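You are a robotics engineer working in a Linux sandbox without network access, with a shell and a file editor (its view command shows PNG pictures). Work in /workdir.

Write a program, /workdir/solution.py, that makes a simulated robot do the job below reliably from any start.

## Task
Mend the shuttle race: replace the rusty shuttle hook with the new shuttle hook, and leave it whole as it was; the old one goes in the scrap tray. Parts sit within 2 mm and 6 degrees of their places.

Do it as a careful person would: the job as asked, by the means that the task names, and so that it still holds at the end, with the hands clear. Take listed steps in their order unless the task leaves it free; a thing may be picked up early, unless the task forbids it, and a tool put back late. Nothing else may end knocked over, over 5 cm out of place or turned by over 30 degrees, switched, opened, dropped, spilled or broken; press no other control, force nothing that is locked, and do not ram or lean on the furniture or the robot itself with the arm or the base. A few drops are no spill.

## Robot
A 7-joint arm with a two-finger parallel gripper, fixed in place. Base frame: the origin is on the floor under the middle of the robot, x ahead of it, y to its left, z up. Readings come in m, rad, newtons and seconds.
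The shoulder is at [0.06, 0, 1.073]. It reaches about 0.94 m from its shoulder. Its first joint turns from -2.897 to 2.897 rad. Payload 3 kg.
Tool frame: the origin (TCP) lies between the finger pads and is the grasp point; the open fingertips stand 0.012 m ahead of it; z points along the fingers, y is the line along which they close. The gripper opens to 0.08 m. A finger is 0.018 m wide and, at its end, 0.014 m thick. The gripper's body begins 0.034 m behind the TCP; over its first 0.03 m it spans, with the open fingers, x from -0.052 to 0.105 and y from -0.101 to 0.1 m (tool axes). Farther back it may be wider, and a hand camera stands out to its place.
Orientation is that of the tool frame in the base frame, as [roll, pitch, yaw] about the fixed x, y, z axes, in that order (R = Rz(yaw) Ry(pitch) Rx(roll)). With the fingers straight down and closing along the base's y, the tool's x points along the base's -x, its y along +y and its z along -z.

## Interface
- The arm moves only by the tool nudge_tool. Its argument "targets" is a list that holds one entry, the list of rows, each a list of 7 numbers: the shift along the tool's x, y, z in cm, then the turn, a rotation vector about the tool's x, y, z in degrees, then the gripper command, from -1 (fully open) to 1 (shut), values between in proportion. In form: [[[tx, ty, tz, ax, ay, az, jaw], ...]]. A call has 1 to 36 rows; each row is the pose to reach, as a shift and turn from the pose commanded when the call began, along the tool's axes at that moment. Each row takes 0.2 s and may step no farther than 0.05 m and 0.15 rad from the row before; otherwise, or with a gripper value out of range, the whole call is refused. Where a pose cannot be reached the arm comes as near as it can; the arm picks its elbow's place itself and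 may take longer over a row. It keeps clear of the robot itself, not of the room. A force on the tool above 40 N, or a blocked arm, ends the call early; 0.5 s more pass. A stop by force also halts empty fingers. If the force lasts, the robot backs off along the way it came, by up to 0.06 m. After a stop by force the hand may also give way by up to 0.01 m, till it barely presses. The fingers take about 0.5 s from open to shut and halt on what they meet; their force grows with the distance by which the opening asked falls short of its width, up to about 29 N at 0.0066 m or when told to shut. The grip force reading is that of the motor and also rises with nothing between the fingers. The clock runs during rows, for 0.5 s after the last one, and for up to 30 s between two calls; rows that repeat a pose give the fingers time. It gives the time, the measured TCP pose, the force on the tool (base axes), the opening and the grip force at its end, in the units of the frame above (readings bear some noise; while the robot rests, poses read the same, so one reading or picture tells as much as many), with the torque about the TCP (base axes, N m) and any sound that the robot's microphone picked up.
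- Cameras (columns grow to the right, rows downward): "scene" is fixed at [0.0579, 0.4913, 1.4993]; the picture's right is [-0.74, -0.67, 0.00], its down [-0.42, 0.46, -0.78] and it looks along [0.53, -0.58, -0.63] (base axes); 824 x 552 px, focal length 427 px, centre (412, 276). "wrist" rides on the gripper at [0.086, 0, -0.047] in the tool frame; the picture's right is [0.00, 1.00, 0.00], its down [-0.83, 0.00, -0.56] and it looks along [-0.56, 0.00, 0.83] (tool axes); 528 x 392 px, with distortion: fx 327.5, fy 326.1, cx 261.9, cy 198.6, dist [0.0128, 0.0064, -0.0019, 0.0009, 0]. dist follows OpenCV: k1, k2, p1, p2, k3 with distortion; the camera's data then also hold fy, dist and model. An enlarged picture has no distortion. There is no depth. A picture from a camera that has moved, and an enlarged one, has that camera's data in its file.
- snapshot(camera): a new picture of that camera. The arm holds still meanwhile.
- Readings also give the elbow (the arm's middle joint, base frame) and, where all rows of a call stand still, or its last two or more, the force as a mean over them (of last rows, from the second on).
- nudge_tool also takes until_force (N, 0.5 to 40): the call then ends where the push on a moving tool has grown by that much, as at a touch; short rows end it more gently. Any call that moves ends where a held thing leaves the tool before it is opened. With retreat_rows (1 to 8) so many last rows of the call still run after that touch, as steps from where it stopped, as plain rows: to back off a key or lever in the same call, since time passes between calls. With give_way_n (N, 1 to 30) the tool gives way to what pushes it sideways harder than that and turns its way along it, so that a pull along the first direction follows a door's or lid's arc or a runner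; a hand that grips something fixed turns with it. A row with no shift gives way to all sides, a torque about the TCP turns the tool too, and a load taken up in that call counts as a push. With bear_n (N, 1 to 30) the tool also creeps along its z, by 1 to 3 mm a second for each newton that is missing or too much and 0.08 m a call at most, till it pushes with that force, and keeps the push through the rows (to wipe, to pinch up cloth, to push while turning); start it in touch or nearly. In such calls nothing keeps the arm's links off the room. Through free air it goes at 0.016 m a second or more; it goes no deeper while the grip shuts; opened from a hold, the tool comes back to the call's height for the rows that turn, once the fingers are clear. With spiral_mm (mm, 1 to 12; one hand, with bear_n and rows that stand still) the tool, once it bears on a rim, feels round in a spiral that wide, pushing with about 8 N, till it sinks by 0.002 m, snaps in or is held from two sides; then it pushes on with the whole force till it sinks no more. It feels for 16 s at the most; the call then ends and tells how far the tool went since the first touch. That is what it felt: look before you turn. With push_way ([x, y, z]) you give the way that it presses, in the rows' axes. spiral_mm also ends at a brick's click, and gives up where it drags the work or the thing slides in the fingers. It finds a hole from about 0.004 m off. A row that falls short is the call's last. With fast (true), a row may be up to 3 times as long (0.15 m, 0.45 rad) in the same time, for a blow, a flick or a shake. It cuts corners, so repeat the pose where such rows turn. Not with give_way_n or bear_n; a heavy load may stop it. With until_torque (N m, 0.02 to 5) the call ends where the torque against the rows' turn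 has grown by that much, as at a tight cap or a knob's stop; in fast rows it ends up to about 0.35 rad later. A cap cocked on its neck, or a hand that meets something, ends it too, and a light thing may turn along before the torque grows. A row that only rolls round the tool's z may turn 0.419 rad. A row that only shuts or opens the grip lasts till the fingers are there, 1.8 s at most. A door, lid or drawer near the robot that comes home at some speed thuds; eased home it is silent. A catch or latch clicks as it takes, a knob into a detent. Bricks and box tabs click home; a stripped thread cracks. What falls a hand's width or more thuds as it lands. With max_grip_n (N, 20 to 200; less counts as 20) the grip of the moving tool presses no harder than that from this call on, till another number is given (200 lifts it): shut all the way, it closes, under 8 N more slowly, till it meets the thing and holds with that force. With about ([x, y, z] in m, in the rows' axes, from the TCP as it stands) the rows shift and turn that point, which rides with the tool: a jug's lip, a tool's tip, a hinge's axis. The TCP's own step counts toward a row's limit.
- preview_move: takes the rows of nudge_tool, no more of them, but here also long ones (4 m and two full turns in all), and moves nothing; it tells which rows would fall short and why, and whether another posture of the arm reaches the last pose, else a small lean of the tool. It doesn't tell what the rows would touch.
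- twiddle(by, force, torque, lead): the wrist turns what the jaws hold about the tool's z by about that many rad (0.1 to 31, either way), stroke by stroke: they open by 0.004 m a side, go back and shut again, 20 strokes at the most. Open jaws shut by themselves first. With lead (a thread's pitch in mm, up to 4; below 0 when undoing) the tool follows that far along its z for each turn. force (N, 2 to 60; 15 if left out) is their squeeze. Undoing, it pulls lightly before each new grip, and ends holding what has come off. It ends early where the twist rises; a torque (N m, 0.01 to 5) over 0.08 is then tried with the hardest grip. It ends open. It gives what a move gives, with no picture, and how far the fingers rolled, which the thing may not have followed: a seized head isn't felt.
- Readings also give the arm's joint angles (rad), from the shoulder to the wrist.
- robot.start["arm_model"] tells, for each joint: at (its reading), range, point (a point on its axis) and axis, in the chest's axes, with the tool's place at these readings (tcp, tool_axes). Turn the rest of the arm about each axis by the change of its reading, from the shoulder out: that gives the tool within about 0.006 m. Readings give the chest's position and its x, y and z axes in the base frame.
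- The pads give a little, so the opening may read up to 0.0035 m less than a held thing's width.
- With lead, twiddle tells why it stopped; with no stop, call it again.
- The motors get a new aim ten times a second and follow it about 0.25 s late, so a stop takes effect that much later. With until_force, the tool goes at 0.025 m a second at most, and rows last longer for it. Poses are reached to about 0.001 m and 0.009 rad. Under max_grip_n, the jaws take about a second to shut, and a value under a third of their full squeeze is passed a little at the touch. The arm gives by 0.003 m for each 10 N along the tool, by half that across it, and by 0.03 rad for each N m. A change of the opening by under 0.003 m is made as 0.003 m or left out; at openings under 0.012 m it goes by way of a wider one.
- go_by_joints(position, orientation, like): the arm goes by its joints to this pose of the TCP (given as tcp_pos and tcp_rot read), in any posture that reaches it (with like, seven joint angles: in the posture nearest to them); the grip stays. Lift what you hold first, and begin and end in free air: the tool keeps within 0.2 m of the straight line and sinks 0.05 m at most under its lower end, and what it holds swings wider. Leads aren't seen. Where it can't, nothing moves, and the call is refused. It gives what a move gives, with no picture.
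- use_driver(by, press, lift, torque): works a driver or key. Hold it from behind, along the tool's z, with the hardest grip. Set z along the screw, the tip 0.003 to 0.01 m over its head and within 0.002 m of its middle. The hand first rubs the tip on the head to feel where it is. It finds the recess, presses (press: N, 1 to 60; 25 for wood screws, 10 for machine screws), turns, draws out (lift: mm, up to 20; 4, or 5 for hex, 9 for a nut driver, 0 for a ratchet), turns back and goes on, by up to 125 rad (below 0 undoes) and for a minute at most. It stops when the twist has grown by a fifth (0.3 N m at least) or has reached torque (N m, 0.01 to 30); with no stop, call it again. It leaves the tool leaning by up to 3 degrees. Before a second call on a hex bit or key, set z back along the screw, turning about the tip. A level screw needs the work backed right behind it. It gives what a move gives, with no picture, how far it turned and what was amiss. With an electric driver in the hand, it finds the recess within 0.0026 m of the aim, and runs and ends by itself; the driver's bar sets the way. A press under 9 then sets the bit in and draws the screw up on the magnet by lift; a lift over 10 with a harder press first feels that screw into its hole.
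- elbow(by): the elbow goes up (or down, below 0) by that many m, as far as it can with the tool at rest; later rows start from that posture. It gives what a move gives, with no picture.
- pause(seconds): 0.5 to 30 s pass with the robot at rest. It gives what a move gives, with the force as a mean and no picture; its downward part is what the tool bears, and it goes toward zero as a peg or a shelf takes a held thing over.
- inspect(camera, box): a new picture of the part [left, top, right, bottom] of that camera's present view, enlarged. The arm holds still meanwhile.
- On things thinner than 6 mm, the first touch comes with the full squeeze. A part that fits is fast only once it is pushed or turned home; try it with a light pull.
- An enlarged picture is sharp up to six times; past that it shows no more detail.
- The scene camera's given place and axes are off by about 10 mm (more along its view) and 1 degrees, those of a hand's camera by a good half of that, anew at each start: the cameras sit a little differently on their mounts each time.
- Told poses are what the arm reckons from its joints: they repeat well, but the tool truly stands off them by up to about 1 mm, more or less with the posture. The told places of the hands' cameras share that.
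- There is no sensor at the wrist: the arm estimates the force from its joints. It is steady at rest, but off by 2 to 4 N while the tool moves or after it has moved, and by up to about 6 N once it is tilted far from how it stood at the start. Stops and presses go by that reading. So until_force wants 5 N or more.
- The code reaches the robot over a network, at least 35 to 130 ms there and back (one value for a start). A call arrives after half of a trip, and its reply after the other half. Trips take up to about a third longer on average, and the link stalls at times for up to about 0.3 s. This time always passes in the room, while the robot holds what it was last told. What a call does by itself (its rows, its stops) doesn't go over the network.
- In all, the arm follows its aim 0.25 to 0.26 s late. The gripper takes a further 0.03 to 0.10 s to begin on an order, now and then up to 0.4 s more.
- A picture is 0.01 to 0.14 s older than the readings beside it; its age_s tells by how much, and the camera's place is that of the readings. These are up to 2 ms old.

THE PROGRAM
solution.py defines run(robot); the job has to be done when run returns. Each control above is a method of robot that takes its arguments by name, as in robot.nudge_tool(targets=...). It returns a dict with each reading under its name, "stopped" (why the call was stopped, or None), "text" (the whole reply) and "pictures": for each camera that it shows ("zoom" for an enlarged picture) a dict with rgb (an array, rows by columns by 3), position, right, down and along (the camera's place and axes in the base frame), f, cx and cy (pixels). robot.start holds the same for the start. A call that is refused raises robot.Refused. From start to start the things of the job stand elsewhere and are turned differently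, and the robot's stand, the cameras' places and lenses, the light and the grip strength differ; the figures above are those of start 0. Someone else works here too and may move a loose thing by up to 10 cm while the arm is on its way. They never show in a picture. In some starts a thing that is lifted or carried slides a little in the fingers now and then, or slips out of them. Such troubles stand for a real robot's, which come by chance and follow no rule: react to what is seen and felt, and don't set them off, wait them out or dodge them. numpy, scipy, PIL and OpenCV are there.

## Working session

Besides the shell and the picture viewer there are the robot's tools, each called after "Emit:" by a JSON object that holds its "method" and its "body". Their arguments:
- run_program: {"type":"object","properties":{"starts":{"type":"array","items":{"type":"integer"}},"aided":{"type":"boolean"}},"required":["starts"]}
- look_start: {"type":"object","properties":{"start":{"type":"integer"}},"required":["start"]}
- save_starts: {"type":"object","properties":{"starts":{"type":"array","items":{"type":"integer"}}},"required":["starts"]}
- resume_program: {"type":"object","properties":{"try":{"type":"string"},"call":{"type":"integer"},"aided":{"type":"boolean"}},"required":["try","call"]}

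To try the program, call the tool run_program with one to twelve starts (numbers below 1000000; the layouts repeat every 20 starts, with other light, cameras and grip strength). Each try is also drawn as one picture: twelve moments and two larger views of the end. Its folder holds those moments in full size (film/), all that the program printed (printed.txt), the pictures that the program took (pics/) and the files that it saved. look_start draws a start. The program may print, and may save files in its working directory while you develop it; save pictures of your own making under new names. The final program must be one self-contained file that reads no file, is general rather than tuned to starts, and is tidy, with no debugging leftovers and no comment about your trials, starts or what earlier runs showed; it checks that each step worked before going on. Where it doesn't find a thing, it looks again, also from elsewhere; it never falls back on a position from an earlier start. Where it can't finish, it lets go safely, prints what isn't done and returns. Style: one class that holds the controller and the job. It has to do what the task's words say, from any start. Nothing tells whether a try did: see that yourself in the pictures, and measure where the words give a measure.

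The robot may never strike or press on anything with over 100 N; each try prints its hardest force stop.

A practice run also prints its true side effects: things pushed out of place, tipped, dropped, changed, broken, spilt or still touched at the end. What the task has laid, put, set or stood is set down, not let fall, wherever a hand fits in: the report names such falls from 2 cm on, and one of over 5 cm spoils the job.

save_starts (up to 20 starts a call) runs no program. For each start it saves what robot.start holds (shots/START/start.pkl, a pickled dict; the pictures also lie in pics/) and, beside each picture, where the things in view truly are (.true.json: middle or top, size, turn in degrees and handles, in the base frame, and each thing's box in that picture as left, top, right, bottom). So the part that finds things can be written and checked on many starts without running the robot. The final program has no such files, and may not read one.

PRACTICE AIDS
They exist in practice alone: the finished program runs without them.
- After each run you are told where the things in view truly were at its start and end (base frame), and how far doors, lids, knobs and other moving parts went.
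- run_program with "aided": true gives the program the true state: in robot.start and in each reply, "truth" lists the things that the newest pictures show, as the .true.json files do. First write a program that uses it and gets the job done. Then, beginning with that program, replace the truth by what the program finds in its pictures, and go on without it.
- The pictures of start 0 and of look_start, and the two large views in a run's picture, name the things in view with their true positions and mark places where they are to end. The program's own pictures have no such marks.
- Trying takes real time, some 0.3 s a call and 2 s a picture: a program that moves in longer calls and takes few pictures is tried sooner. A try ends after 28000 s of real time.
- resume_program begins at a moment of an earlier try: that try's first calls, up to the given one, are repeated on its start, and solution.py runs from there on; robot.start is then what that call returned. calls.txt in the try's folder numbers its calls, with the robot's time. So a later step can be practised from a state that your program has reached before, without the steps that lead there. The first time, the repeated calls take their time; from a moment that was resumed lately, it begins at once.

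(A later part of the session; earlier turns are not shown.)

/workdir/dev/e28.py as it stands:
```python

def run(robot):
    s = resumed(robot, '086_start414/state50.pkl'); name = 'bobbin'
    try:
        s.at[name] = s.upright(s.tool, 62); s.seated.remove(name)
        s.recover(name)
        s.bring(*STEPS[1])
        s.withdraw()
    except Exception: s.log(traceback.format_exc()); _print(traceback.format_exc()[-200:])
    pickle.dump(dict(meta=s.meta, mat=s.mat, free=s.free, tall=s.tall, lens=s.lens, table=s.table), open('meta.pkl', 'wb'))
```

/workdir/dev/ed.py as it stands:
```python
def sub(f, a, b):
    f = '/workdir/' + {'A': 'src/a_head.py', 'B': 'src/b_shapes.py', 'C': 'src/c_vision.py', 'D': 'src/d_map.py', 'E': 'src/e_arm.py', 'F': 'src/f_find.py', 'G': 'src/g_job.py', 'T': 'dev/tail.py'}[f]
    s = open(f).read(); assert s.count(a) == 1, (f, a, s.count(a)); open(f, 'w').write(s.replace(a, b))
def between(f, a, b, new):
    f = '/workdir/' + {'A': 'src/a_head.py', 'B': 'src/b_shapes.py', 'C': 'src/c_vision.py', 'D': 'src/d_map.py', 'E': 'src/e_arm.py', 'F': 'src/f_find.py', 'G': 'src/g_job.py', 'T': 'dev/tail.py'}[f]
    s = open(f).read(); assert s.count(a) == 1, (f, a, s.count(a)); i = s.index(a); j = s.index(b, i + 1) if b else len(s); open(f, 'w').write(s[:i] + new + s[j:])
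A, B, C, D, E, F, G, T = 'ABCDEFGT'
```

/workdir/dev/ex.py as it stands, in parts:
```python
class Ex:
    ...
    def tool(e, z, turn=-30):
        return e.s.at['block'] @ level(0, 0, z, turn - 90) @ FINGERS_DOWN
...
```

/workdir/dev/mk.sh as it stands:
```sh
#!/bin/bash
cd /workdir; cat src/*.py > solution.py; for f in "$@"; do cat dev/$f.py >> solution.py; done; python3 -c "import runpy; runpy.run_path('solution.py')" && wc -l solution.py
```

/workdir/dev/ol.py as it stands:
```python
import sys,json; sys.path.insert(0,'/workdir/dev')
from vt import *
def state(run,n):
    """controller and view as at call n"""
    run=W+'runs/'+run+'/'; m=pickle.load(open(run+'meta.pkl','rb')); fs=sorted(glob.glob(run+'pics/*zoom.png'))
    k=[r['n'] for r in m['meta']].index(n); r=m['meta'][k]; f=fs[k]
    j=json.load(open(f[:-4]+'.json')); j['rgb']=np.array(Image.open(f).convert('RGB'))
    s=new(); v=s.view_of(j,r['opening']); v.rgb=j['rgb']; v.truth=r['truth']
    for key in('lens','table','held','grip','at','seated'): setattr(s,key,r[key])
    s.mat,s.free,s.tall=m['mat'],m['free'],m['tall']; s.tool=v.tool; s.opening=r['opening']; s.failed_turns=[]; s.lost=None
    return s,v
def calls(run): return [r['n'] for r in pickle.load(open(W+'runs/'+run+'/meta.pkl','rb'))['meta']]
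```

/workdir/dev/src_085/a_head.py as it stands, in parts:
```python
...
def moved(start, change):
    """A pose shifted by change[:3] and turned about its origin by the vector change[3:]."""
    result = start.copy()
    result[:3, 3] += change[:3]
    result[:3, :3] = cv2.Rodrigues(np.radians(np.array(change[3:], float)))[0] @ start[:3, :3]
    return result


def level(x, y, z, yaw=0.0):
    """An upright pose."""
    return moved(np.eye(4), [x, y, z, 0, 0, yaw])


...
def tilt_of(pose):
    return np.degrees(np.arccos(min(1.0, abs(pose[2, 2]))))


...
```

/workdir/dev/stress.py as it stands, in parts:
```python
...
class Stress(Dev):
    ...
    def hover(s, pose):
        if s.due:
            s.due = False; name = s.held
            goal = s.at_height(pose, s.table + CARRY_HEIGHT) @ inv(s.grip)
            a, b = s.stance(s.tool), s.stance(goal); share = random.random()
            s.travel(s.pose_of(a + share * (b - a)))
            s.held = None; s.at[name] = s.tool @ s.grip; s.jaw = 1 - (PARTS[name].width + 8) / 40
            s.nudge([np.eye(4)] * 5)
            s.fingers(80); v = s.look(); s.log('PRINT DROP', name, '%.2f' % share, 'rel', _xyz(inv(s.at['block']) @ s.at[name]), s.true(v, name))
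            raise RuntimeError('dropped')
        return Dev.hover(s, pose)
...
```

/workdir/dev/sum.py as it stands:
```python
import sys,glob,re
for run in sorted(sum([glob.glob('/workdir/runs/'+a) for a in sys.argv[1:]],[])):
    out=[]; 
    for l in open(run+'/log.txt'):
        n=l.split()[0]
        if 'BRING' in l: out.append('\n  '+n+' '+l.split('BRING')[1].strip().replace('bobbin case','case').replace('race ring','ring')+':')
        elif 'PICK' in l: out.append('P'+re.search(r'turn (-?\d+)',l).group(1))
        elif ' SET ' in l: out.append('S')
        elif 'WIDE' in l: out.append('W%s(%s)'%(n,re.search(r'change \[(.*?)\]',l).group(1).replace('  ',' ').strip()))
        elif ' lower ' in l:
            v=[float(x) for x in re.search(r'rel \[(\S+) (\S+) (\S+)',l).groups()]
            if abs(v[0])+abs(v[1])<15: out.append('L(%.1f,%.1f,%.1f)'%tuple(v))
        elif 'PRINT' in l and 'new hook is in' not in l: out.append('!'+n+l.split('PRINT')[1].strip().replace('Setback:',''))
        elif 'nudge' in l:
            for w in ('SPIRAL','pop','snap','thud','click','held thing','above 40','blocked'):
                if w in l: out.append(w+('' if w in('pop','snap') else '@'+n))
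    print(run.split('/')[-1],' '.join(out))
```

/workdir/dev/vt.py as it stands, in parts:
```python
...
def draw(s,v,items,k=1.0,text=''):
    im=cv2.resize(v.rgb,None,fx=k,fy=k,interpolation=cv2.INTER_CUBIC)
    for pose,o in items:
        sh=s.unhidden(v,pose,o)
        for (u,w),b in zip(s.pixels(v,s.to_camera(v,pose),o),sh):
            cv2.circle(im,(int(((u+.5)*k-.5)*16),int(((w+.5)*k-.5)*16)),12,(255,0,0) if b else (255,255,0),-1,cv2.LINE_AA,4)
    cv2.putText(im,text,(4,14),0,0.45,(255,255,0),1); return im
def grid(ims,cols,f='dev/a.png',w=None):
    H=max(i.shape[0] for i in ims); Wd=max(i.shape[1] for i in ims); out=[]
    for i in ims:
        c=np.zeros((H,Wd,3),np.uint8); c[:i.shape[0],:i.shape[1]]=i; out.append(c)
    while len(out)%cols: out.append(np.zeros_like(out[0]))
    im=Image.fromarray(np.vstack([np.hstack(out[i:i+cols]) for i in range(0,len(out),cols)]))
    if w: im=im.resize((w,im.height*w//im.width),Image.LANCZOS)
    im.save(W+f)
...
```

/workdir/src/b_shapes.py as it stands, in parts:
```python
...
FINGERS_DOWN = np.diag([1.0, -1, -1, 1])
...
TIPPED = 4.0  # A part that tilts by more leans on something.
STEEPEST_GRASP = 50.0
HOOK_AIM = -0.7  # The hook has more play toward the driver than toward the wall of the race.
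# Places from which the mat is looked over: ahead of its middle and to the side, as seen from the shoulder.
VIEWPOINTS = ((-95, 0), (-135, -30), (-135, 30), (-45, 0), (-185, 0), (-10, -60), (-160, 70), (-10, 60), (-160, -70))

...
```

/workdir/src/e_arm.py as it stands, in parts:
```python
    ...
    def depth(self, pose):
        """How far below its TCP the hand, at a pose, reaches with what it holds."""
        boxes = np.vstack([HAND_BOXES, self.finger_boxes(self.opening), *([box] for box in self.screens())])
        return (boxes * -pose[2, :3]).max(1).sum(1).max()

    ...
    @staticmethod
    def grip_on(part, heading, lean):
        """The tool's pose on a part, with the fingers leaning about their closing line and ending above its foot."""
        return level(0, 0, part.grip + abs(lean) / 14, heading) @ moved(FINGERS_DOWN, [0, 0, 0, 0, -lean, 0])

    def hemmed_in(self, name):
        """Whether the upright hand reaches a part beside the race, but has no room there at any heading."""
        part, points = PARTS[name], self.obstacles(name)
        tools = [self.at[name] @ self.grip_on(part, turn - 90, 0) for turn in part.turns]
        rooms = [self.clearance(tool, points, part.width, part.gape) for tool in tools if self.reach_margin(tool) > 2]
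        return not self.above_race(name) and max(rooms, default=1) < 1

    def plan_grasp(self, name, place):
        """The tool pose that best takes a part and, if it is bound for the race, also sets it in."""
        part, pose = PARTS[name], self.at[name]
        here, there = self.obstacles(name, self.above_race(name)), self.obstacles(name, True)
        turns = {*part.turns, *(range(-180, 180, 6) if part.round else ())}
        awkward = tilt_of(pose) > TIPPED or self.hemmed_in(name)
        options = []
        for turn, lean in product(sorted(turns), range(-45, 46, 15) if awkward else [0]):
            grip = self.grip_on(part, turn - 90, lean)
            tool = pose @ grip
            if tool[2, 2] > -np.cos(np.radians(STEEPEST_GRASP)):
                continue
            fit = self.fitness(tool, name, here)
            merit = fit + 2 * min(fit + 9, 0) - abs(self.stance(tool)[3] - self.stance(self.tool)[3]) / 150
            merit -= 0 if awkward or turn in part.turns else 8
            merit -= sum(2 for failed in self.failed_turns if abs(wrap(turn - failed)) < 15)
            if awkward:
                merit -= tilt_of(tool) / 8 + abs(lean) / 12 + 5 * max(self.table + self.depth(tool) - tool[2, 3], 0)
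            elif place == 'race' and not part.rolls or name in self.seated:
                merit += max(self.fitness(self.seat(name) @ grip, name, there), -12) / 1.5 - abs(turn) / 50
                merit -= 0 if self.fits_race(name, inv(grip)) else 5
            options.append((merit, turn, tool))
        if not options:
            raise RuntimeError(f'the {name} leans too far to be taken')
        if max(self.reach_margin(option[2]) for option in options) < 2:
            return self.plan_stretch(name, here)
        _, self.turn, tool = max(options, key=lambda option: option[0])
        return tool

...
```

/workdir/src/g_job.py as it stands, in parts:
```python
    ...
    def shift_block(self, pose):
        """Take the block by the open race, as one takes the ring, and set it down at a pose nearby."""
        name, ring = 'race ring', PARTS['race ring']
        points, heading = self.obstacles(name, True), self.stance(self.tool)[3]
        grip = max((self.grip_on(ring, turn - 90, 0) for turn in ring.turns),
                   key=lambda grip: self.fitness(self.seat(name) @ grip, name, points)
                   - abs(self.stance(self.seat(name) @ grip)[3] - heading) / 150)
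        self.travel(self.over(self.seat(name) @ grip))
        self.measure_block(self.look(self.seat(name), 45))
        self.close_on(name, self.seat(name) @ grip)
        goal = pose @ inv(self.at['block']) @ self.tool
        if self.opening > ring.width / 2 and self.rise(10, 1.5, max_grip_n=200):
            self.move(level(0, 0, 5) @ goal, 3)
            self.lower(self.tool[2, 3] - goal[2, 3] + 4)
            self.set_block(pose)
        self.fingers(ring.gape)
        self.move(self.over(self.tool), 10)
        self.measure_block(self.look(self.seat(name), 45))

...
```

```bash
cd /workdir/dev; python3 - <<'E'
from ed import *
sub(E, '''    def grip_on(part, heading, lean):
        """The tool's pose on a part, with the fingers leaning about their closing line and ending above its foot."""
        return level(0, 0, part.grip + abs(lean) / 14, heading) @ moved(FINGERS_DOWN, [0, 0, 0, 0, -lean, 0])
''', '''    def grip_on(part, heading, lean=0, shift=0):
        """The tool's pose on a part; the fingers may lean about their closing line, or be shifted across it."""
        return level(0, 0, part.grip + abs(lean) / 14, heading) @ moved(FINGERS_DOWN, [shift, 0, 0, 0, -lean, 0])
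''')
sub(E, """        for turn, lean in product(sorted(turns), range(-45, 46, 15) if awkward else [0]):
            grip = self.grip_on(part, turn - 90, lean)
""", """        for turn, (lean, shift) in product(sorted(turns), AWKWARD_HOLDS if awkward else [(0, 0)]):
            grip = self.grip_on(part, turn - 90, lean, shift)
""")
sub(E, """                merit -= tilt_of(tool) / 8 + abs(lean) / 12 + 5 * max(self.table + self.depth(tool) - tool[2, 3], 0)
""", """                merit -= tilt_of(tool) / 8 + abs(lean) / 12 + abs(shift)
                merit -= 5 * max(self.table + self.depth(tool) - tool[2, 3], 0)
""")
sub(E, "self.grip_on(part, turn - 90, 0) for turn in part.turns]", "self.grip_on(part, turn - 90) for turn in part.turns]")
sub(G, "self.grip_on(ring, turn - 90, 0) for", "self.grip_on(ring, turn - 90) for")
sub(B, """STEEPEST_GRASP = 50.0
""", """STEEPEST_GRASP = 50.0
# The leans and shifts of the fingers that are open to a part that is tipped or hemmed in.
AWKWARD_HOLDS = [*product(range(-45, 46, 15), [0]), *product([0], (-6, -3, 3, 6))]
""")
E
cd ..; sed -i 's/        s.bring(\*STEPS\[1\])/        for k in (1, 2): s.bring(*STEPS[k])/' dev/e28.py; dev/mk.sh tail res e28
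```

```text
1541 solution.py
```

Emit:
{"method": "resume_program", "body": {"try": "086_start414", "call": 65, "aided": true}}

```text
start 414: the program ran to its end; ended at 237 s after 59 calls; force stops 0; side effects: none; picture: runs/090_start414/film.png
truly, at the start (base frame, m): race block middle [0.132, 0.75, 0.804], turned 76.0 degrees; new shuttle hook middle [0.176, 0.637, 0.784], turned 123.0 degrees; race ring middle [0.132, 0.75, 0.816], turned 76.0 degrees; bobbin case middle [0.12, 0.753, 0.823], turned 76.0 degrees; rusty shuttle hook middle [0.128, 0.751, 0.82], turned 76.0 degrees; race scrap top [0.044, 0.604, 0.781], turned -4.0 degrees; lid middle [-0.22, 0.515, 0.844], turned -90.0 degrees; small jar middle [-0.22, 0.515, 0.811], turned -90.0 degrees; thread spool middle [-0.104, 0.518, 0.809], turned -9.0 degrees; thread spool middle [-0.104, 0.566, 0.809], turned -171.0 degrees; thread spool middle [-0.056, 0.566, 0.809], turned -88.0 degrees; button middle [-0.194, 0.587, 0.777], turned -87.0 degrees; thread spool middle [-0.104, 0.614, 0.809], turned -127.0 degrees; button middle [-0.23, 0.588, 0.777], turned -40.0 degrees; spool rack middle [-0.08, 0.59, 0.798], turned -90.0 degrees; thread spool middle [-0.056, 0.614, 0.809], turned -136.0 degrees
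truly, at the end (base frame, m): race block middle [0.132, 0.75, 0.804], turned 76.0 degrees; new shuttle hook middle [0.176, 0.637, 0.784], turned 123.0 degrees; green bobbin middle [0.158, 0.51, 0.787], turned 76.0 degrees; race ring middle [0.11, 0.535, 0.782], turned 76.0 degrees; bobbin case middle [0.049, 0.746, 0.785], turned 76.0 degrees; rusty shuttle hook middle [0.127, 0.751, 0.82], turned 76.0 degrees; race scrap top [0.044, 0.604, 0.781], turned -4.0 degrees; scrap tray middle [0.044, 0.604, 0.787], turned -4.0 degrees; thread spool middle [-0.056, 0.566, 0.809], turned -88.0 degrees; thread spool middle [-0.056, 0.614, 0.809], turned -136.0 degrees; thread spool middle [-0.104, 0.518, 0.809], turned -9.0 degrees; thread spool middle [-0.104, 0.566, 0.809], turned -171.0 degrees; thread spool middle [-0.056, 0.662, 0.809], turned 18.0 degrees; thread spool middle [-0.104, 0.614, 0.809], turned -127.0 degrees; spool rack middle [-0.08, 0.59, 0.798], turned -90.0 degrees; thread spool middle [-0.104, 0.662, 0.809], turned 135.0 degrees
Setback: the bobbin is not where it was.
```

```bash
cd /workdir; mkdir -p dev/src_091; cp src/* dev/src_091/; dev/mk.sh tail stress
```

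```text
1544 solution.py
```

Emit:
{"method": "run_program", "body": {"starts": [416,417,418,419,420,421,422,423], "aided": true}}

```text
start 416: the program ran to its end; ended at 614 s after 316 calls; force stops 0; side effects: none; picture: runs/091_start416/film.png
truly, at the start (base frame, m): race block middle [0.165, 0.777, 0.804], turned 83.0 degrees; new shuttle hook middle [0.07, 0.716, 0.784], turned 24.0 degrees; race ring middle [0.165, 0.777, 0.816], turned 83.0 degrees; bobbin case middle [0.153, 0.778, 0.823], turned 83.0 degrees; rusty shuttle hook middle [0.161, 0.777, 0.82], turned 83.0 degrees; race scrap top [0.115, 0.612, 0.781], turned -166.0 degrees; scrap tray middle [0.115, 0.612, 0.787], turned -166.0 degrees; thread spool middle [-0.006, 0.666, 0.809], turned -88.0 degrees; thread spool middle [-0.054, 0.618, 0.809], turned -9.0 degrees; thread spool middle [-0.054, 0.666, 0.809], turned -171.0 degrees; thread spool middle [-0.006, 0.714, 0.809], turned -136.0 degrees; spool rack middle [-0.03, 0.69, 0.798], turned -90.0 degrees; thread spool middle [-0.054, 0.714, 0.809], turned -127.0 degrees; thread spool middle [-0.006, 0.762, 0.809], turned 18.0 degrees; thread spool middle [-0.054, 0.762, 0.809], turned 135.0 degrees
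truly, at the end (base frame, m): race block middle [0.165, 0.776, 0.804], turned 83.0 degrees; new shuttle hook middle [0.161, 0.777, 0.82], turned 84.0 degrees; green bobbin middle [0.222, 0.641, 0.783], turned 172.0 degrees; race ring middle [0.256, 0.747, 0.782], turned 100.0 degrees; bobbin case middle [0.193, 0.691, 0.785], turned 84.0 degrees; rusty shuttle hook middle [0.109, 0.612, 0.788], turned 76.0 degrees; race scrap top [0.115, 0.612, 0.781], turned -166.0 degrees; scrap tray middle [0.115, 0.612, 0.787], turned -166.0 degrees; thread spool middle [-0.006, 0.666, 0.809], turned -88.0 degrees; thread spool middle [-0.006, 0.714, 0.809], turned -136.0 degrees; thread spool middle [-0.054, 0.618, 0.809], turned -9.0 degrees; thread spool middle [-0.054, 0.666, 0.809], turned -171.0 degrees; thread spool middle [-0.006, 0.762, 0.809], turned 18.0 degrees; thread spool middle [-0.054, 0.714, 0.809], turned -127.0 degrees; spool rack middle [-0.03, 0.69, 0.798], turned -90.0 degrees; thread spool middle [-0.054, 0.762, 0.809], turned 135.0 degrees
Stopped: there is no room on the mat for the upturned race ring. Not done: race ring to the race, bobbin to the race, bobbin case to the race

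start 417: the program ran to its end; ended at 952 s after 574 calls; force stops 0; side effects: none; picture: runs/091_start417/film.png
truly, at the start (base frame, m): race block middle [0.082, 0.78, 0.804], turned 43.0 degrees; new shuttle hook middle [0.112, 0.657, 0.784], turned -113.0 degrees; race ring middle [0.082, 0.78, 0.816], turned 43.0 degrees; bobbin case middle [0.074, 0.789, 0.823], turned 43.0 degrees; rusty shuttle hook middle [0.079, 0.783, 0.82], turned 43.0 degrees; race scrap top [0.01, 0.583, 0.781], turned 90.0 degrees; lid middle [-0.27, 0.565, 0.844], turned -90.0 degrees; small jar middle [-0.27, 0.565, 0.811], turned -90.0 degrees; thread spool middle [-0.154, 0.568, 0.809], turned -9.0 degrees; thread spool middle [-0.154, 0.616, 0.809], turned -171.0 degrees; thread spool middle [-0.106, 0.616, 0.809], turned -88.0 degrees; button middle [-0.28, 0.638, 0.777], turned -40.0 degrees; button middle [-0.244, 0.637, 0.777], turned -87.0 degrees; thread spool middle [-0.154, 0.664, 0.809], turned -127.0 degrees; spool rack middle [-0.13, 0.64, 0.798], turned -90.0 degrees; button middle [-0.242, 0.671, 0.777], turned -76.0 degrees
truly, at the end (base frame, m): race block middle [0.082, 0.78, 0.804], turned 43.0 degrees; new shuttle hook middle [0.078, 0.784, 0.82], turned 44.0 degrees; race ring middle [0.082, 0.78, 0.816], turned -166.0 degrees; bobbin case middle [0.074, 0.789, 0.823], turned 43.0 degrees; rusty shuttle hook middle [0.006, 0.584, 0.788], turned 52.0 degrees; race scrap top [0.01, 0.583, 0.781], turned 90.0 degrees; scrap tray middle [0.01, 0.583, 0.787], turned 90.0 degrees; thread spool middle [-0.106, 0.616, 0.809], turned -88.0 degrees; thread spool middle [-0.106, 0.664, 0.809], turned -136.0 degrees; thread spool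 middle [-0.154, 0.568, 0.809], turned -9.0 degrees; thread spool middle [-0.106, 0.712, 0.809], turned 18.0 degrees; thread spool middle [-0.154, 0.616, 0.809], turned -171.0 degrees; thread spool middle [-0.154, 0.664, 0.809], turned -127.0 degrees; spool rack middle [-0.13, 0.64, 0.798], turned -90.0 degrees; thread spool middle [-0.154, 0.712, 0.809], turned 135.0 degrees; lid middle [-0.27, 0.565, 0.844], turned -90.0 degrees
The new hook is in, the race is whole again and the rusty hook lies in the scrap tray.

start 418: the program ran to its end; ended at 1642 s after 645 calls; force stops 0; side effects: race bobbin on the floor; picture: runs/091_start418/film.png
truly, at the start (base frame, m): race block middle [0.216, 0.69, 0.804], turned 61.0 degrees; new shuttle hook middle [0.276, 0.562, 0.784], turned 93.0 degrees; race ring middle [0.216, 0.69, 0.816], turned 61.0 degrees; bobbin case middle [0.205, 0.696, 0.823], turned 61.0 degrees; rusty shuttle hook middle [0.212, 0.692, 0.82], turned 61.0 degrees; race scrap top [0.16, 0.533, 0.781], turned 90.0 degrees; scrap tray middle [0.16, 0.533, 0.787], turned 90.0 degrees; thread spool middle [-0.004, 0.518, 0.809], turned -9.0 degrees; thread spool middle [0.044, 0.566, 0.809], turned -88.0 degrees; thread spool middle [-0.004, 0.566, 0.809], turned -171.0 degrees; thread spool middle [0.044, 0.614, 0.809], turned -136.0 degrees; lid middle [-0.12, 0.515, 0.844], turned -90.0 degrees; thread spool middle [-0.004, 0.614, 0.809], turned -127.0 degrees; spool rack middle [0.02, 0.59, 0.798], turned -90.0 degrees; thread spool middle [0.044, 0.662, 0.809], turned 18.0 degrees; small jar middle [-0.12, 0.515, 0.811], turned -90.0 degrees
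truly, at the end (base frame, m): race block middle [0.216, 0.69, 0.804], turned 61.0 degrees; new shuttle hook middle [0.276, 0.562, 0.784], turned 93.0 degrees; race ring middle [0.216, 0.69, 0.816], turned 61.0 degrees; bobbin case middle [0.145, 0.753, 0.785], turned 91.0 degrees; rusty shuttle hook middle [0.212, 0.691, 0.82], turned 61.0 degrees; race scrap top [0.16, 0.533, 0.781], turned 90.0 degrees; scrap tray middle [0.16, 0.533, 0.787], turned 90.0 degrees; thread spool middle [0.044, 0.566, 0.809], turned -88.0 degrees; thread spool middle [0.044, 0.614, 0.809], turned -136.0 degrees; thread spool middle [-0.004, 0.518, 0.809], turned -9.0 degrees; thread spool middle [-0.004, 0.566, 0.809], turned -171.0 degrees; thread spool middle [0.044, 0.662, 0.809], turned 18.0 degrees; thread spool middle [-0.004, 0.614, 0.809], turned -127.0 degrees; spool rack middle [0.02, 0.59, 0.798], turned -90.0 degrees; thread spool middle [-0.004, 0.662, 0.809], turned 135.0 degrees; lid middle [-0.12, 0.515, 0.844], turned -90.0 degrees
Stopped: the bobbin is not where it was. Not done: bobbin to the mat, race ring to the mat, rusty hook to the tray, new hook to the race, race ring to the race, bobbin to the race, bobbin case to the race

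start 419: the program ran to its end; ended at 384 s after 292 calls; force stops 0; side effects: none; picture: runs/091_start419/film.png
truly, at the start (base frame, m): race block middle [0.55, 0.579, 0.804], turned 40.0 degrees; new shuttle hook middle [0.58, 0.423, 0.784], turned 126.0 degrees; race ring middle [0.55, 0.579, 0.816], turned 40.0 degrees; bobbin case middle [0.542, 0.589, 0.823], turned 40.0 degrees; rusty shuttle hook middle [0.548, 0.583, 0.82], turned 40.0 degrees; race scrap top [0.449, 0.484, 0.781], turned 112.0 degrees; thread spool middle [0.293, 0.581, 0.809], turned -54.0 degrees; lid middle [0.208, 0.661, 0.844], turned -135.0 degrees; thread spool middle [0.361, 0.581, 0.809], turned -133.0 degrees; thread spool middle [0.327, 0.615, 0.809], turned 144.0 degrees; small jar middle [0.208, 0.661, 0.811], turned -135.0 degrees; scrap tray middle [0.449, 0.484, 0.787], turned 112.0 degrees; thread spool middle [0.394, 0.615, 0.809], turned 179.0 degrees; spool rack middle [0.361, 0.615, 0.798], turned -135.0 degrees; thread spool middle [0.36, 0.649, 0.809], turned -172.0 degrees; thread spool middle [0.428, 0.649, 0.809], turned -27.0 degrees
truly, at the end (base frame, m): race block middle [0.55, 0.579, 0.804], turned 40.0 degrees; new shuttle hook middle [0.547, 0.583, 0.82], turned 40.0 degrees; race ring middle [0.55, 0.579, 0.816], turned 37.0 degrees; bobbin case middle [0.542, 0.589, 0.823], turned 39.0 degrees; rusty shuttle hook middle [0.442, 0.487, 0.788], turned 40.0 degrees; race scrap top [0.449, 0.484, 0.781], turned 112.0 degrees; scrap tray middle [0.449, 0.484, 0.787], turned 112.0 degrees; thread spool middle [0.361, 0.581, 0.809], turned -133.0 degrees; thread spool middle [0.394, 0.615, 0.809], turned 179.0 degrees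; thread spool middle [0.293, 0.581, 0.809], turned -54.0 degrees; thread spool middle [0.327, 0.615, 0.809], turned 144.0 degrees; thread spool middle [0.428, 0.649, 0.809], turned -27.0 degrees; thread spool middle [0.36, 0.649, 0.809], turned -172.0 degrees; spool rack middle [0.361, 0.615, 0.798], turned -135.0 degrees; thread spool middle [0.394, 0.683, 0.809], turned 90.0 degrees; lid middle [0.208, 0.661, 0.844], turned -135.0 degrees
The new hook is in, the race is whole again and the rusty hook lies in the scrap tray.

start 420: the program ran to its end; ended at 591 s after 376 calls; force stops 0; side effects: none; picture: runs/091_start420/film.png
truly, at the start (base frame, m): race block middle [0.713, 0.443, 0.804], turned 74.0 degrees; new shuttle hook middle [0.785, 0.524, 0.784], turned 152.0 degrees; race ring middle [0.713, 0.443, 0.816], turned 74.0 degrees; bobbin case middle [0.701, 0.446, 0.823], turned 74.0 degrees; rusty shuttle hook middle [0.709, 0.444, 0.82], turned 74.0 degrees; race scrap top [0.636, 0.325, 0.781], turned -72.0 degrees; lid middle [0.35, 0.591, 0.844], turned -135.0 degrees; small jar middle [0.35, 0.591, 0.811], turned -135.0 degrees; thread spool middle [0.434, 0.511, 0.809], turned -54.0 degrees
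truly, at the end (base frame, m): race block middle [0.714, 0.442, 0.804], turned 74.0 degrees; new shuttle hook middle [0.711, 0.443, 0.82], turned 73.0 degrees; race ring middle [0.714, 0.442, 0.816], turned 76.0 degrees; bobbin case middle [0.702, 0.445, 0.823], turned 74.0 degrees; rusty shuttle hook middle [0.628, 0.327, 0.788], turned 74.0 degrees; race scrap top [0.636, 0.325, 0.781], turned -72.0 degrees; scrap tray middle [0.636, 0.325, 0.787], turned -72.0 degrees; thread spool middle [0.502, 0.511, 0.809], turned -133.0 degrees; thread spool middle [0.536, 0.545, 0.809], turned 179.0 degrees; thread spool middle [0.434, 0.511, 0.809], turned -54.0 degrees; thread spool middle [0.57, 0.579, 0.809], turned -27.0 degrees; thread spool middle [0.468, 0.545, 0.809], turned 144.0 degrees; thread spool middle [0.502, 0.579, 0.809], turned -172.0 degrees; spool rack middle [0.502, 0.545, 0.798], turned -135.0 degrees; thread spool middle [0.536, 0.612, 0.809], turned 90.0 degrees; lid middle [0.35, 0.591, 0.844], turned -135.0 degrees
The new hook is in, the race is whole again and the rusty hook lies in the scrap tray.

start 421: the program ran to its end; ended at 542 s after 240 calls; force stops 0; side effects: none; picture: runs/091_start421/film.png
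truly, at the start (base frame, m): race block middle [0.093, 0.782, 0.804], turned 59.0 degrees; new shuttle hook middle [0.093, 0.669, 0.784], turned 36.0 degrees; race ring middle [0.093, 0.782, 0.816], turned 59.0 degrees; bobbin case middle [0.082, 0.788, 0.823], turned 59.0 degrees; rusty shuttle hook middle [0.089, 0.784, 0.82], turned 59.0 degrees; race scrap top [0.06, 0.583, 0.781], turned 90.0 degrees; scrap tray middle [0.06, 0.583, 0.787], turned 90.0 degrees; thread spool middle [-0.056, 0.616, 0.809], turned -88.0 degrees; thread spool middle [-0.104, 0.568, 0.809], turned -9.0 degrees
truly, at the end (base frame, m): race block middle [0.093, 0.782, 0.804], turned 59.0 degrees; new shuttle hook middle [0.093, 0.669, 0.784], turned 36.0 degrees; green bobbin middle [0.1, 0.778, 0.826], turned 60.0 degrees; race ring middle [0.093, 0.782, 0.816], turned 59.0 degrees; bobbin case middle [0.179, 0.766, 0.785], turned 59.0 degrees; rusty shuttle hook middle [0.089, 0.784, 0.82], turned 59.0 degrees; race scrap top [0.06, 0.583, 0.781], turned 90.0 degrees; scrap tray middle [0.06, 0.583, 0.787], turned 90.0 degrees; thread spool middle [-0.056, 0.616, 0.809], turned -88.0 degrees; thread spool middle [-0.056, 0.664, 0.809], turned -136.0 degrees; thread spool middle [-0.056, 0.712, 0.809], turned 18.0 degrees; thread spool middle [-0.104, 0.568, 0.809], turned -9.0 degrees; thread spool middle [-0.104, 0.616, 0.809], turned -171.0 degrees; thread spool middle [-0.104, 0.664, 0.809], turned -127.0 degrees; spool rack middle [-0.08, 0.64, 0.798], turned -90.0 degrees; thread spool middle [-0.104, 0.712, 0.809], turned 135.0 degrees
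Stopped: the upturned bobbin is not where it was. Not done: bobbin to the mat, race ring to the mat, rusty hook to the tray, new hook to the race, race ring to the race, bobbin to the race, bobbin case to the race

start 422: the program ran to its end; ended at 478 s after 304 calls; force stops 0; side effects: none; picture: runs/091_start422/film.png
truly, at the start (base frame, m): race block middle [0.023, 0.701, 0.804], turned 99.0 degrees; new shuttle hook middle [0.018, 0.822, 0.784], turned -125.0 degrees; race ring middle [0.023, 0.701, 0.816], turned 99.0 degrees; bobbin case middle [0.011, 0.699, 0.823], turned 99.0 degrees; rusty shuttle hook middle [0.019, 0.7, 0.82], turned 99.0 degrees; race scrap top [0.069, 0.567, 0.781], turned 148.0 degrees; thread spool middle [-0.154, 0.568, 0.809], turned -9.0 degrees; thread spool middle [-0.106, 0.616, 0.809], turned -88.0 degrees; scrap tray middle [0.069, 0.567, 0.787], turned 148.0 degrees; thread spool middle [-0.154, 0.616, 0.809], turned -171.0 degrees; lid middle [-0.27, 0.565, 0.844], turned -90.0 degrees; thread spool middle [-0.106, 0.664, 0.809], turned -136.0 degrees; spool rack middle [-0.13, 0.64, 0.798], turned -90.0 degrees; small jar middle [-0.27, 0.565, 0.811], turned -90.0 degrees; thread spool middle [-0.154, 0.664, 0.809], turned -127.0 degrees; thread spool middle [-0.106, 0.712, 0.809], turned 18.0 degrees
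truly, at the end (base frame, m): race block middle [0.023, 0.701, 0.804], turned 99.0 degrees; new shuttle hook middle [0.018, 0.7, 0.82], turned 100.0 degrees; race ring middle [0.023, 0.701, 0.816], turned 99.0 degrees; bobbin case middle [0.011, 0.699, 0.823], turned 99.0 degrees; rusty shuttle hook middle [0.064, 0.565, 0.788], turned 100.0 degrees; race scrap top [0.069, 0.567, 0.781], turned 148.0 degrees; scrap tray middle [0.069, 0.567, 0.787], turned 148.0 degrees; thread spool middle [-0.106, 0.616, 0.809], turned -88.0 degrees; thread spool middle [-0.106, 0.664, 0.809], turned -136.0 degrees; thread spool middle [-0.154, 0.568, 0.809], turned -9.0 degrees; thread spool middle [-0.154, 0.616, 0.809], turned -171.0 degrees; thread spool middle [-0.106, 0.712, 0.809], turned 18.0 degrees; thread spool middle [-0.154, 0.664, 0.809], turned -127.0 degrees; spool rack middle [-0.13, 0.64, 0.798], turned -90.0 degrees; thread spool middle [-0.154, 0.712, 0.809], turned 135.0 degrees; lid middle [-0.27, 0.565, 0.844], turned -90.0 degrees
The new hook is in, the race is whole again and the rusty hook lies in the scrap tray.

start 423: the program ran to its end; ended at 761 s after 392 calls; force stops 0; side effects: none; picture: runs/091_start423/film.png
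truly, at the start (base frame, m): race block middle [0.186, 0.732, 0.804], turned 56.0 degrees; new shuttle hook middle [0.233, 0.495, 0.784], turned -91.0 degrees; race ring middle [0.186, 0.732, 0.816], turned 56.0 degrees; bobbin case middle [0.176, 0.739, 0.823], turned 56.0 degrees; rusty shuttle hook middle [0.182, 0.734, 0.82], turned 56.0 degrees; race scrap top [0.177, 0.569, 0.781], turned 0.0 degrees; lid middle [-0.17, 0.515, 0.844], turned -90.0 degrees; small jar middle [-0.17, 0.515, 0.811], turned -90.0 degrees; thread spool middle [-0.054, 0.518, 0.809], turned -9.0 degrees; thread spool middle [-0.054, 0.566, 0.809], turned -171.0 degrees; thread spool middle [-0.006, 0.566, 0.809], turned -88.0 degrees; button middle [-0.18, 0.588, 0.777], turned -40.0 degrees; button middle [-0.144, 0.587, 0.777], turned -87.0 degrees; thread spool middle [-0.054, 0.614, 0.809], turned -127.0 degrees; spool rack middle [-0.03, 0.59, 0.798], turned -90.0 degrees; button middle [-0.142, 0.621, 0.777], turned -76.0 degrees
truly, at the end (base frame, m): race block middle [0.186, 0.731, 0.804], turned 56.0 degrees; new shuttle hook middle [0.182, 0.734, 0.82], turned 58.0 degrees; race ring middle [0.186, 0.731, 0.816], turned 55.0 degrees; bobbin case middle [0.175, 0.738, 0.823], turned 57.0 degrees; rusty shuttle hook middle [0.171, 0.571, 0.788], turned 57.0 degrees; race scrap top [0.177, 0.569, 0.781], turned 0.0 degrees; scrap tray middle [0.177, 0.569, 0.787], turned 0.0 degrees; thread spool middle [-0.006, 0.566, 0.809], turned -88.0 degrees; thread spool middle [-0.006, 0.614, 0.809], turned -136.0 degrees; thread spool middle [-0.054, 0.518, 0.809], turned -9.0 degrees; thread spool middle [-0.054, 0.566, 0.809], turned -171.0 degrees; thread spool middle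 [-0.006, 0.662, 0.809], turned 18.0 degrees; thread spool middle [-0.054, 0.614, 0.809], turned -127.0 degrees; spool rack middle [-0.03, 0.59, 0.798], turned -90.0 degrees; thread spool middle [-0.054, 0.662, 0.809], turned 135.0 degrees; lid middle [-0.17, 0.515, 0.844], turned -90.0 degrees
The new hook is in, the race is whole again and the rusty hook lies in the scrap tray.
```

```bash
cd /workdir; for r in 416 417 418 419 420 421 422 423; do echo == $r $(grep -c Setback runs/091_start$r/log.txt); grep 'DROP' runs/091_start$r/log.txt | cut -c1-150 | sed 's/PRINT DROP//'; done; python3 dev/sum.py 091_start416 091_start417 091_start418 091_start421 | sed 's/DROP[^!]*!/DROP !/g' | cut -c1-520
```

```text
== 416 27
 36  43.7  bobbin case 0.55 rel [-44.2 -32.5 60.8 y0.1 t0.4] TRUE [193.2 727.7 801.0 y84.0 t0]
 73  93.7  bobbin 0.04 rel [-0.4 -2.6 62.0 y0.0 t0.0] TRUE [171.0 772.0 811.0 y71.0 t76]
226 364.9  new hook 0.81 rel [-14.3 16.4 61.9 y-11.5 t0.2] TRUE [149.9 761.5 816.0 y69.0 t26]
297 547.2  race ring 0.54 rel [-17.9 -35.1 62.0 y-6.9 t0.0] TRUE [256.0 746.0 777.0 y101.0 t180]
== 417 11
 41  54.4  bobbin case 0.18 rel [-22.0 -4.8 61.2 y0.1 t0.0] TRUE [69.4 762.0 821.0 y43.0 t0]
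118 175.8  rusty hook 0.53 rel [-99.6 -50.1 61.7 y-1.0 t0.1] TRUE [43.8 674.9 787.0 y42.0 t0]
155 243.8  new hook 0.89 rel [-6.6 -11.0 61.7 y-17.4 t0.0] TRUE [83.9 767.3 817.0 y27.0 t3]
266 385.7  race ring 0.56 rel [-52.9 -19.4 61.9 y-0.1 t0.0] TRUE [22.0 686.0 777.0 y-120.0 t180]
503 842.1  bobbin 0.19 rel [10.9 -65.4 61.9 y0.1 t0.1] TRUE [134.0 740.0 777.0 y43.0 t0]
540 894.8  bobbin case 0.61 rel [-37.8 5.4 61.3 y-17.0 t0.1] TRUE [-23.5 740.8 777.0 y7.0 t0]
== 418 16
 56  74.2  bobbin 0.45 rel [13.5 -32.0 61.7 y0.1 t0.2] 
== 419 3
 54  66.4  bobbin 0.01 rel [-1.3 -1.0 61.1 y-0.0 t0.1] TRUE [551.0 580.0 815.0 y39.0 t0]
 96 126.9  race ring 0.14 rel [-22.8 -14.6 61.3 y-0.1 t0.2] TRUE [540.0 549.0 797.0 y40.0 t22]
189 247.8  race ring 0.83 rel [-29.9 -18.8 61.0 y0.0 t0.1] TRUE [540.0 545.0 797.0 y35.0 t21]
== 420 5
 72  91.9  race ring 0.63 rel [-61.5 84.9 62.6 y-9.3 t0.1] TRUE [619.0 414.0 775.0 y67.0 t17]
146 199.2  new hook 0.42 rel [81.7 -0.2 72.3 y51.8 t6.0] TRUE [727.6 511.1 777.0 y120.0 t0]
213 301.8  race ring 0.59 rel [-30.3 57.6 62.6 y0.1 t0.4] TRUE [648.0 433.0 791.0 y76.0 t12]
278 404.6  bobbin 0.38 rel [-1.6 81.4 62.6 y-0.0 t0.1] TRUE [636.0 463.0 777.0 y73.0 t0]
337 488.5  bobbin case 0.81 rel [-5.8 15.6 62.2 y0.4 t0.2] TRUE [696.8 440.6 815.0 y74.0 t14]
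== 421 16
 54  68.2  bobbin 0.06 rel [-0.0 -7.0 62.2 y-0.1 t0.1] TRUE [100.0 778.0 815.0 y60.0 t75]
== 422 4
 36  47.1  bobbin case 0.12 rel [-1.9 -10.8 61.3 y0.1 t0.1] TRUE [38.1 701.1 820.0 y100.0 t17]
 76 126.9  bobbin 0.54 rel [-8.8 -42.2 62.5 y-0.1 t0.2] TRUE [65.0 699.0 801.0 y100.0 t0]
219 324.3  bobbin 0.38 rel [-34.9 -45.2 61.1 y9.8 t0.3] TRUE [96.0 682.0 777.0 y124.0 t180]
257 379.8  bobbin case 0.34 rel [23.4 -66.8 61.7 y-10.6 t0.1] TRUE [76.3 733.4 776.0 y87.0 t25]
== 423 9
 42  54.3  bobbin case 0.98 rel [-37.9 77.1 61.6 y-0.1 t0.1] TRUE [101.2 742.1 777.0 y56.0 t0]
 64  85.3  bobbin 0.03 rel [-0.5 -3.0 61.1 y-0.0 t0.0] TRUE [192.0 726.0 815.0 y53.0 t60]
117 194.9  race ring 0.75 rel [-98.3 12.1 62.4 y33.6 t0.1] TRUE [120.0 653.0 777.0 y90.0 t0]
194 304.0  race ring 0.36 rel [-65.5 7.9 61.8 y21.8 t0.1] TRUE [144.0 680.0 772.0 y79.0 t38]
274 442.7  bobbin 0.22 rel [-18.8 -66.6 61.4 y-105.6 t0.3] TRUE [232.0 679.0 777.0 y-65.0 t0]
318 501.3  bobbin case 0.45 rel [-21.0 42.0 61.4 y-0.3 t0.2] TRUE [135.2 740.1 769.0 y56.0 t50]
091_start416 
  23 case mat: P-12 pop !36DROP !36 dropped. P-36 S 
  60 bobbin mat: P-18 !73DROP !73 dropped. !80 the bobbin is not where it was. !91 the bobbin is not where it was. !105 the bobbin is not where it was. !114 the upturned bobbin is not where it was. !121 the upturned bobbin is not where it was. !132 the upturned bobbin is not where it was. !143 the bobbin is not where it was. P45 S 
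  174 ring mat: P30 pop S 
  193 rusty hook tray: P-0 W205(-0.15 -0.04 0.08) S 
  213 new hook race: P50 !226DROP !226 dropped. !233 the new hook is not where it was. P-19 S P-20 L(0.1,-0.1,4.4) L(0.4,-1.1,0.3) 
  284 ring race: P30 !297DROP !297 dropped. P10 !311 there is no room on the mat for the upturned race ring. !311 there is no room on the mat for the upturned race ring. !311 there is no room on the mat for the upturned race ring. !311 there is no room on the mat for the upturned race ring. !311 there is no room on the mat for the upturned race ring. !311 there is no room on the mat for the upturned race ring. !311 there is no room on the mat for the upturned race ring. !311 there is no room on the mat for the uptu
091_start417 
  27 case mat: P-12 pop !41DROP !41 dropped. P-36 S 
  68 bobbin mat: P-18 S 
  86 ring mat: P-30 pop S 
  105 rusty hook tray: P0 !118DROP !118 dropped. P-40 S 
  143 new hook race: P0 !155DROP !155 dropped. P-20 L(-0.4,-0.7,3.9) L(0.4,-0.3,5.0) L(0.7,-0.8,4.8) W193(-0.11 -0.  0.11) L(0.1,0.1,5.0) L(0.9,0.0,5.0) L(-0.8,-0.5,4.5) !217 the new hook does not go into the race. S P20 L(0.1,-0.3,0.9) 
  252 ring race: P-30 !266DROP !266 dropped. P-50 S !303 the race ring is not where it was. P10 S !344 the race ring is not where it was. P-50 S !385 the race ring is not where it was. P-50 S !424 the race ring is not where it was. P-150 S P-30 L(0.6,0.2,1.4) snap 
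  490 bobbin race: P-18 !503DROP !503 dropped. P18 L(0.4,0.5,0.0) 
  526 case race: P-36 !540DROP !540 dropped. P144 L(0.1,0.3,0.9) snap
091_start418 
  23 case mat: P-12 pop S 
  41 bobbin mat: P18 thud@54 !56DROP !56 dropped. !93 the bobbin was not found. !134 the bobbin was not found. !175 the bobbin was not found. !216 the bobbin was not found. !231 the bobbin is not where it was. !274 the bobbin is not where it was. !317 the bobbin is not where it was. !358 the bobbin was not found. !399 the bobbin was not found. !440 the bobbin was not found. !483 the bobbin is not where it was. !524 the bobbin was not found. !565 the bobbin was not found. !610 the bobbin is not where it was. !643 th
091_start421 
  23 case mat: P-12 pop S 
  41 bobbin mat: P-18 !54DROP !54 dropped. !67 the upturned bobbin is not where it was. !78 the bobbin is not where it was. !91 the bobbin is not where it was. !108 the upturned bobbin is not where it was. !117 the upturned bobbin is not where it was. !128 the bobbin is not where it was. !139 the bobbin is not where it was. !154 the upturned bobbin is not where it was. !167 the upturned bobbin is not where it was. !184 the upturned bobbin is not where it was. !191 the upturned bobbin is not where it was. !207 the u
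```

```bash
cd /workdir; grep ' tipped \|upturned bobbin 20 \|upturned bobbin 70 \|Setback' runs/091_start421/log.txt | cut -c1-110 | head -24; cd dev; cat > u28.py <<'E'
from ol import *
ims=[]
c=calls('091_start421'); print(c)
for n in [k for k in c if k>54]:
    s,v=state('091_start421',n)
    if v.tool[2,3]<1000: ims.append(draw(s,v,[],0.75,str(n)))
grid(ims[:8],4)
E
python3 u28.py
```

```text
 54  68.2 PRINT Setback: dropped.
 63  87.3  tipped 63 bobbin 70 [84.3 779.7 807.4 y58.6 t67.8] m 0.57 TRUE [100.0 778.0 815.0 y60.0 t75]
 63  87.3  spot 63 upturned bobbin 70 [68.2 782.6 776.8 y48.9 t0.0] m 0.66  TRUE [100.0 778.0 815.0 y60.0 t75]
 63  87.3  spot 63 upturned bobbin 70 [84.3 777.2 800.8 y65.2 t0.0] m 0.52 rel [-6.5 5.7 24.0 y6.4 t0.0] TRUE 
 67  93.5  spot 67 upturned bobbin 20 [76.3 799.5 776.8 y-102.6 t0.0] m 0.42  TRUE [100.0 778.0 815.0 y60.0 t7
 67  93.5  tipped 67 bobbin 20 [74.2 794.0 791.7 y50.1 t37.6] m 0.43 TRUE [100.0 778.0 815.0 y60.0 t75]
 67  93.5  spot 67 upturned bobbin 20 [76.1 798.3 776.8 y-99.5 t0.0] m 0.42  TRUE [100.0 778.0 815.0 y60.0 t75
 67  93.5  spot 67 upturned bobbin 20 [90.3 790.2 800.8 y-121.5 t0.0] m 0.44 rel [7.7 7.3 24.0 y179.7 t0.0] TR
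 67  93.5 PRINT Setback: the upturned bobbin is not where it was.
 74 113.5  tipped 74 bobbin 70 [163.2 762.1 801.1 y59.0 t2.6] m 0.61 TRUE [100.0 778.0 815.0 y60.0 t75]
 74 113.5  spot 74 upturned bobbin 70 [128.2 780.4 776.9 y64.6 t0.0] m 0.44  TRUE [100.0 778.0 815.0 y60.0 t75
 74 113.5  spot 74 upturned bobbin 70 [110.7 779.2 800.8 y56.4 t0.0] m 0.47 rel [9.0 -16.4 24.1 y-2.7 t0.0] TR
 76 120.6  tipped 76 bobbin 70 [88.3 810.2 784.1 y53.7 t37.2] m 0.47 TRUE [100.0 778.0 815.0 y60.0 t75]
 76 120.6  spot 76 upturned bobbin 70 [96.6 804.7 776.9 y71.3 t0.0] m 0.53  TRUE [100.0 778.0 815.0 y60.0 t75]
 76 120.6  spot 76 upturned bobbin 70 [95.8 786.0 800.8 y72.1 t0.0] m 0.59 rel [7.3 -0.1 24.0 y13.0 t0.0] TRUE
 78 124.6  tipped 78 bobbin 20 [99.6 774.8 830.0 y2.4 t44.8] m 0.51 TRUE [100.0 778.0 815.0 y60.0 t75]
 78 124.6  spot 78 upturned bobbin 20 [80.9 758.6 776.8 y30.3 t0.0] m 0.22  TRUE [100.0 778.0 815.0 y60.0 t75]
 78 124.6  spot 78 upturned bobbin 20 [91.0 786.8 800.8 y78.8 t0.0] m 0.44 rel [5.5 4.5 24.0 y19.7 t0.0] TRUE 
 78 124.6 PRINT Setback: the bobbin is not where it was.
 85 144.7  tipped 85 bobbin 70 [160.9 762.6 803.2 y59.1 t0.8] m 0.62 TRUE [100.0 778.0 815.0 y60.0 t75]
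 85 144.7  spot 85 upturned bobbin 70 [127.9 780.3 776.8 y64.3 t0.0] m 0.43  TRUE [100.0 778.0 815.0 y60.0 t75
 85 144.7  spot 85 upturned bobbin 70 [168.9 761.9 800.8 y-95.4 t0.0] m 0.33  TRUE [100.0 778.0 815.0 y60.0 t7
 87 151.6  tipped 87 bobbin 70 [88.5 797.0 797.9 y56.9 t34.3] m 0.45 TRUE [100.0 778.0 815.0 y60.0 t75]
 87 151.6  spot 87 upturned bobbin 70 [95.8 801.4 776.8 y74.0 t0.0] m 0.52  TRUE [100.0 778.0 815.0 y60.0 t75]
[4, 7, 9, 11, 13, 15, 17, 19, 21, 23, 25, 30, 34, 41, 43, 48, 54, 57, 59, 61, 63, 67, 70, 72, 74, 76, 78, 81, 83, 85, 87, 91, 94, 96, 98, 100, 102, 104, 106, 108, 113, 115, 117, 120, 122, 124, 126, 128, 131, 133, 135, 137, 139, 142, 144, 146, 148, 150, 154, 157, 159, 161, 163, 167, 170, 172, 174, 176, 180, 184, 187, 189, 191, 194, 196, 198, 200, 202, 207, 210, 212, 214, 217, 219, 221, 223, 225, 227, 230, 232, 234, 236, 238]
```

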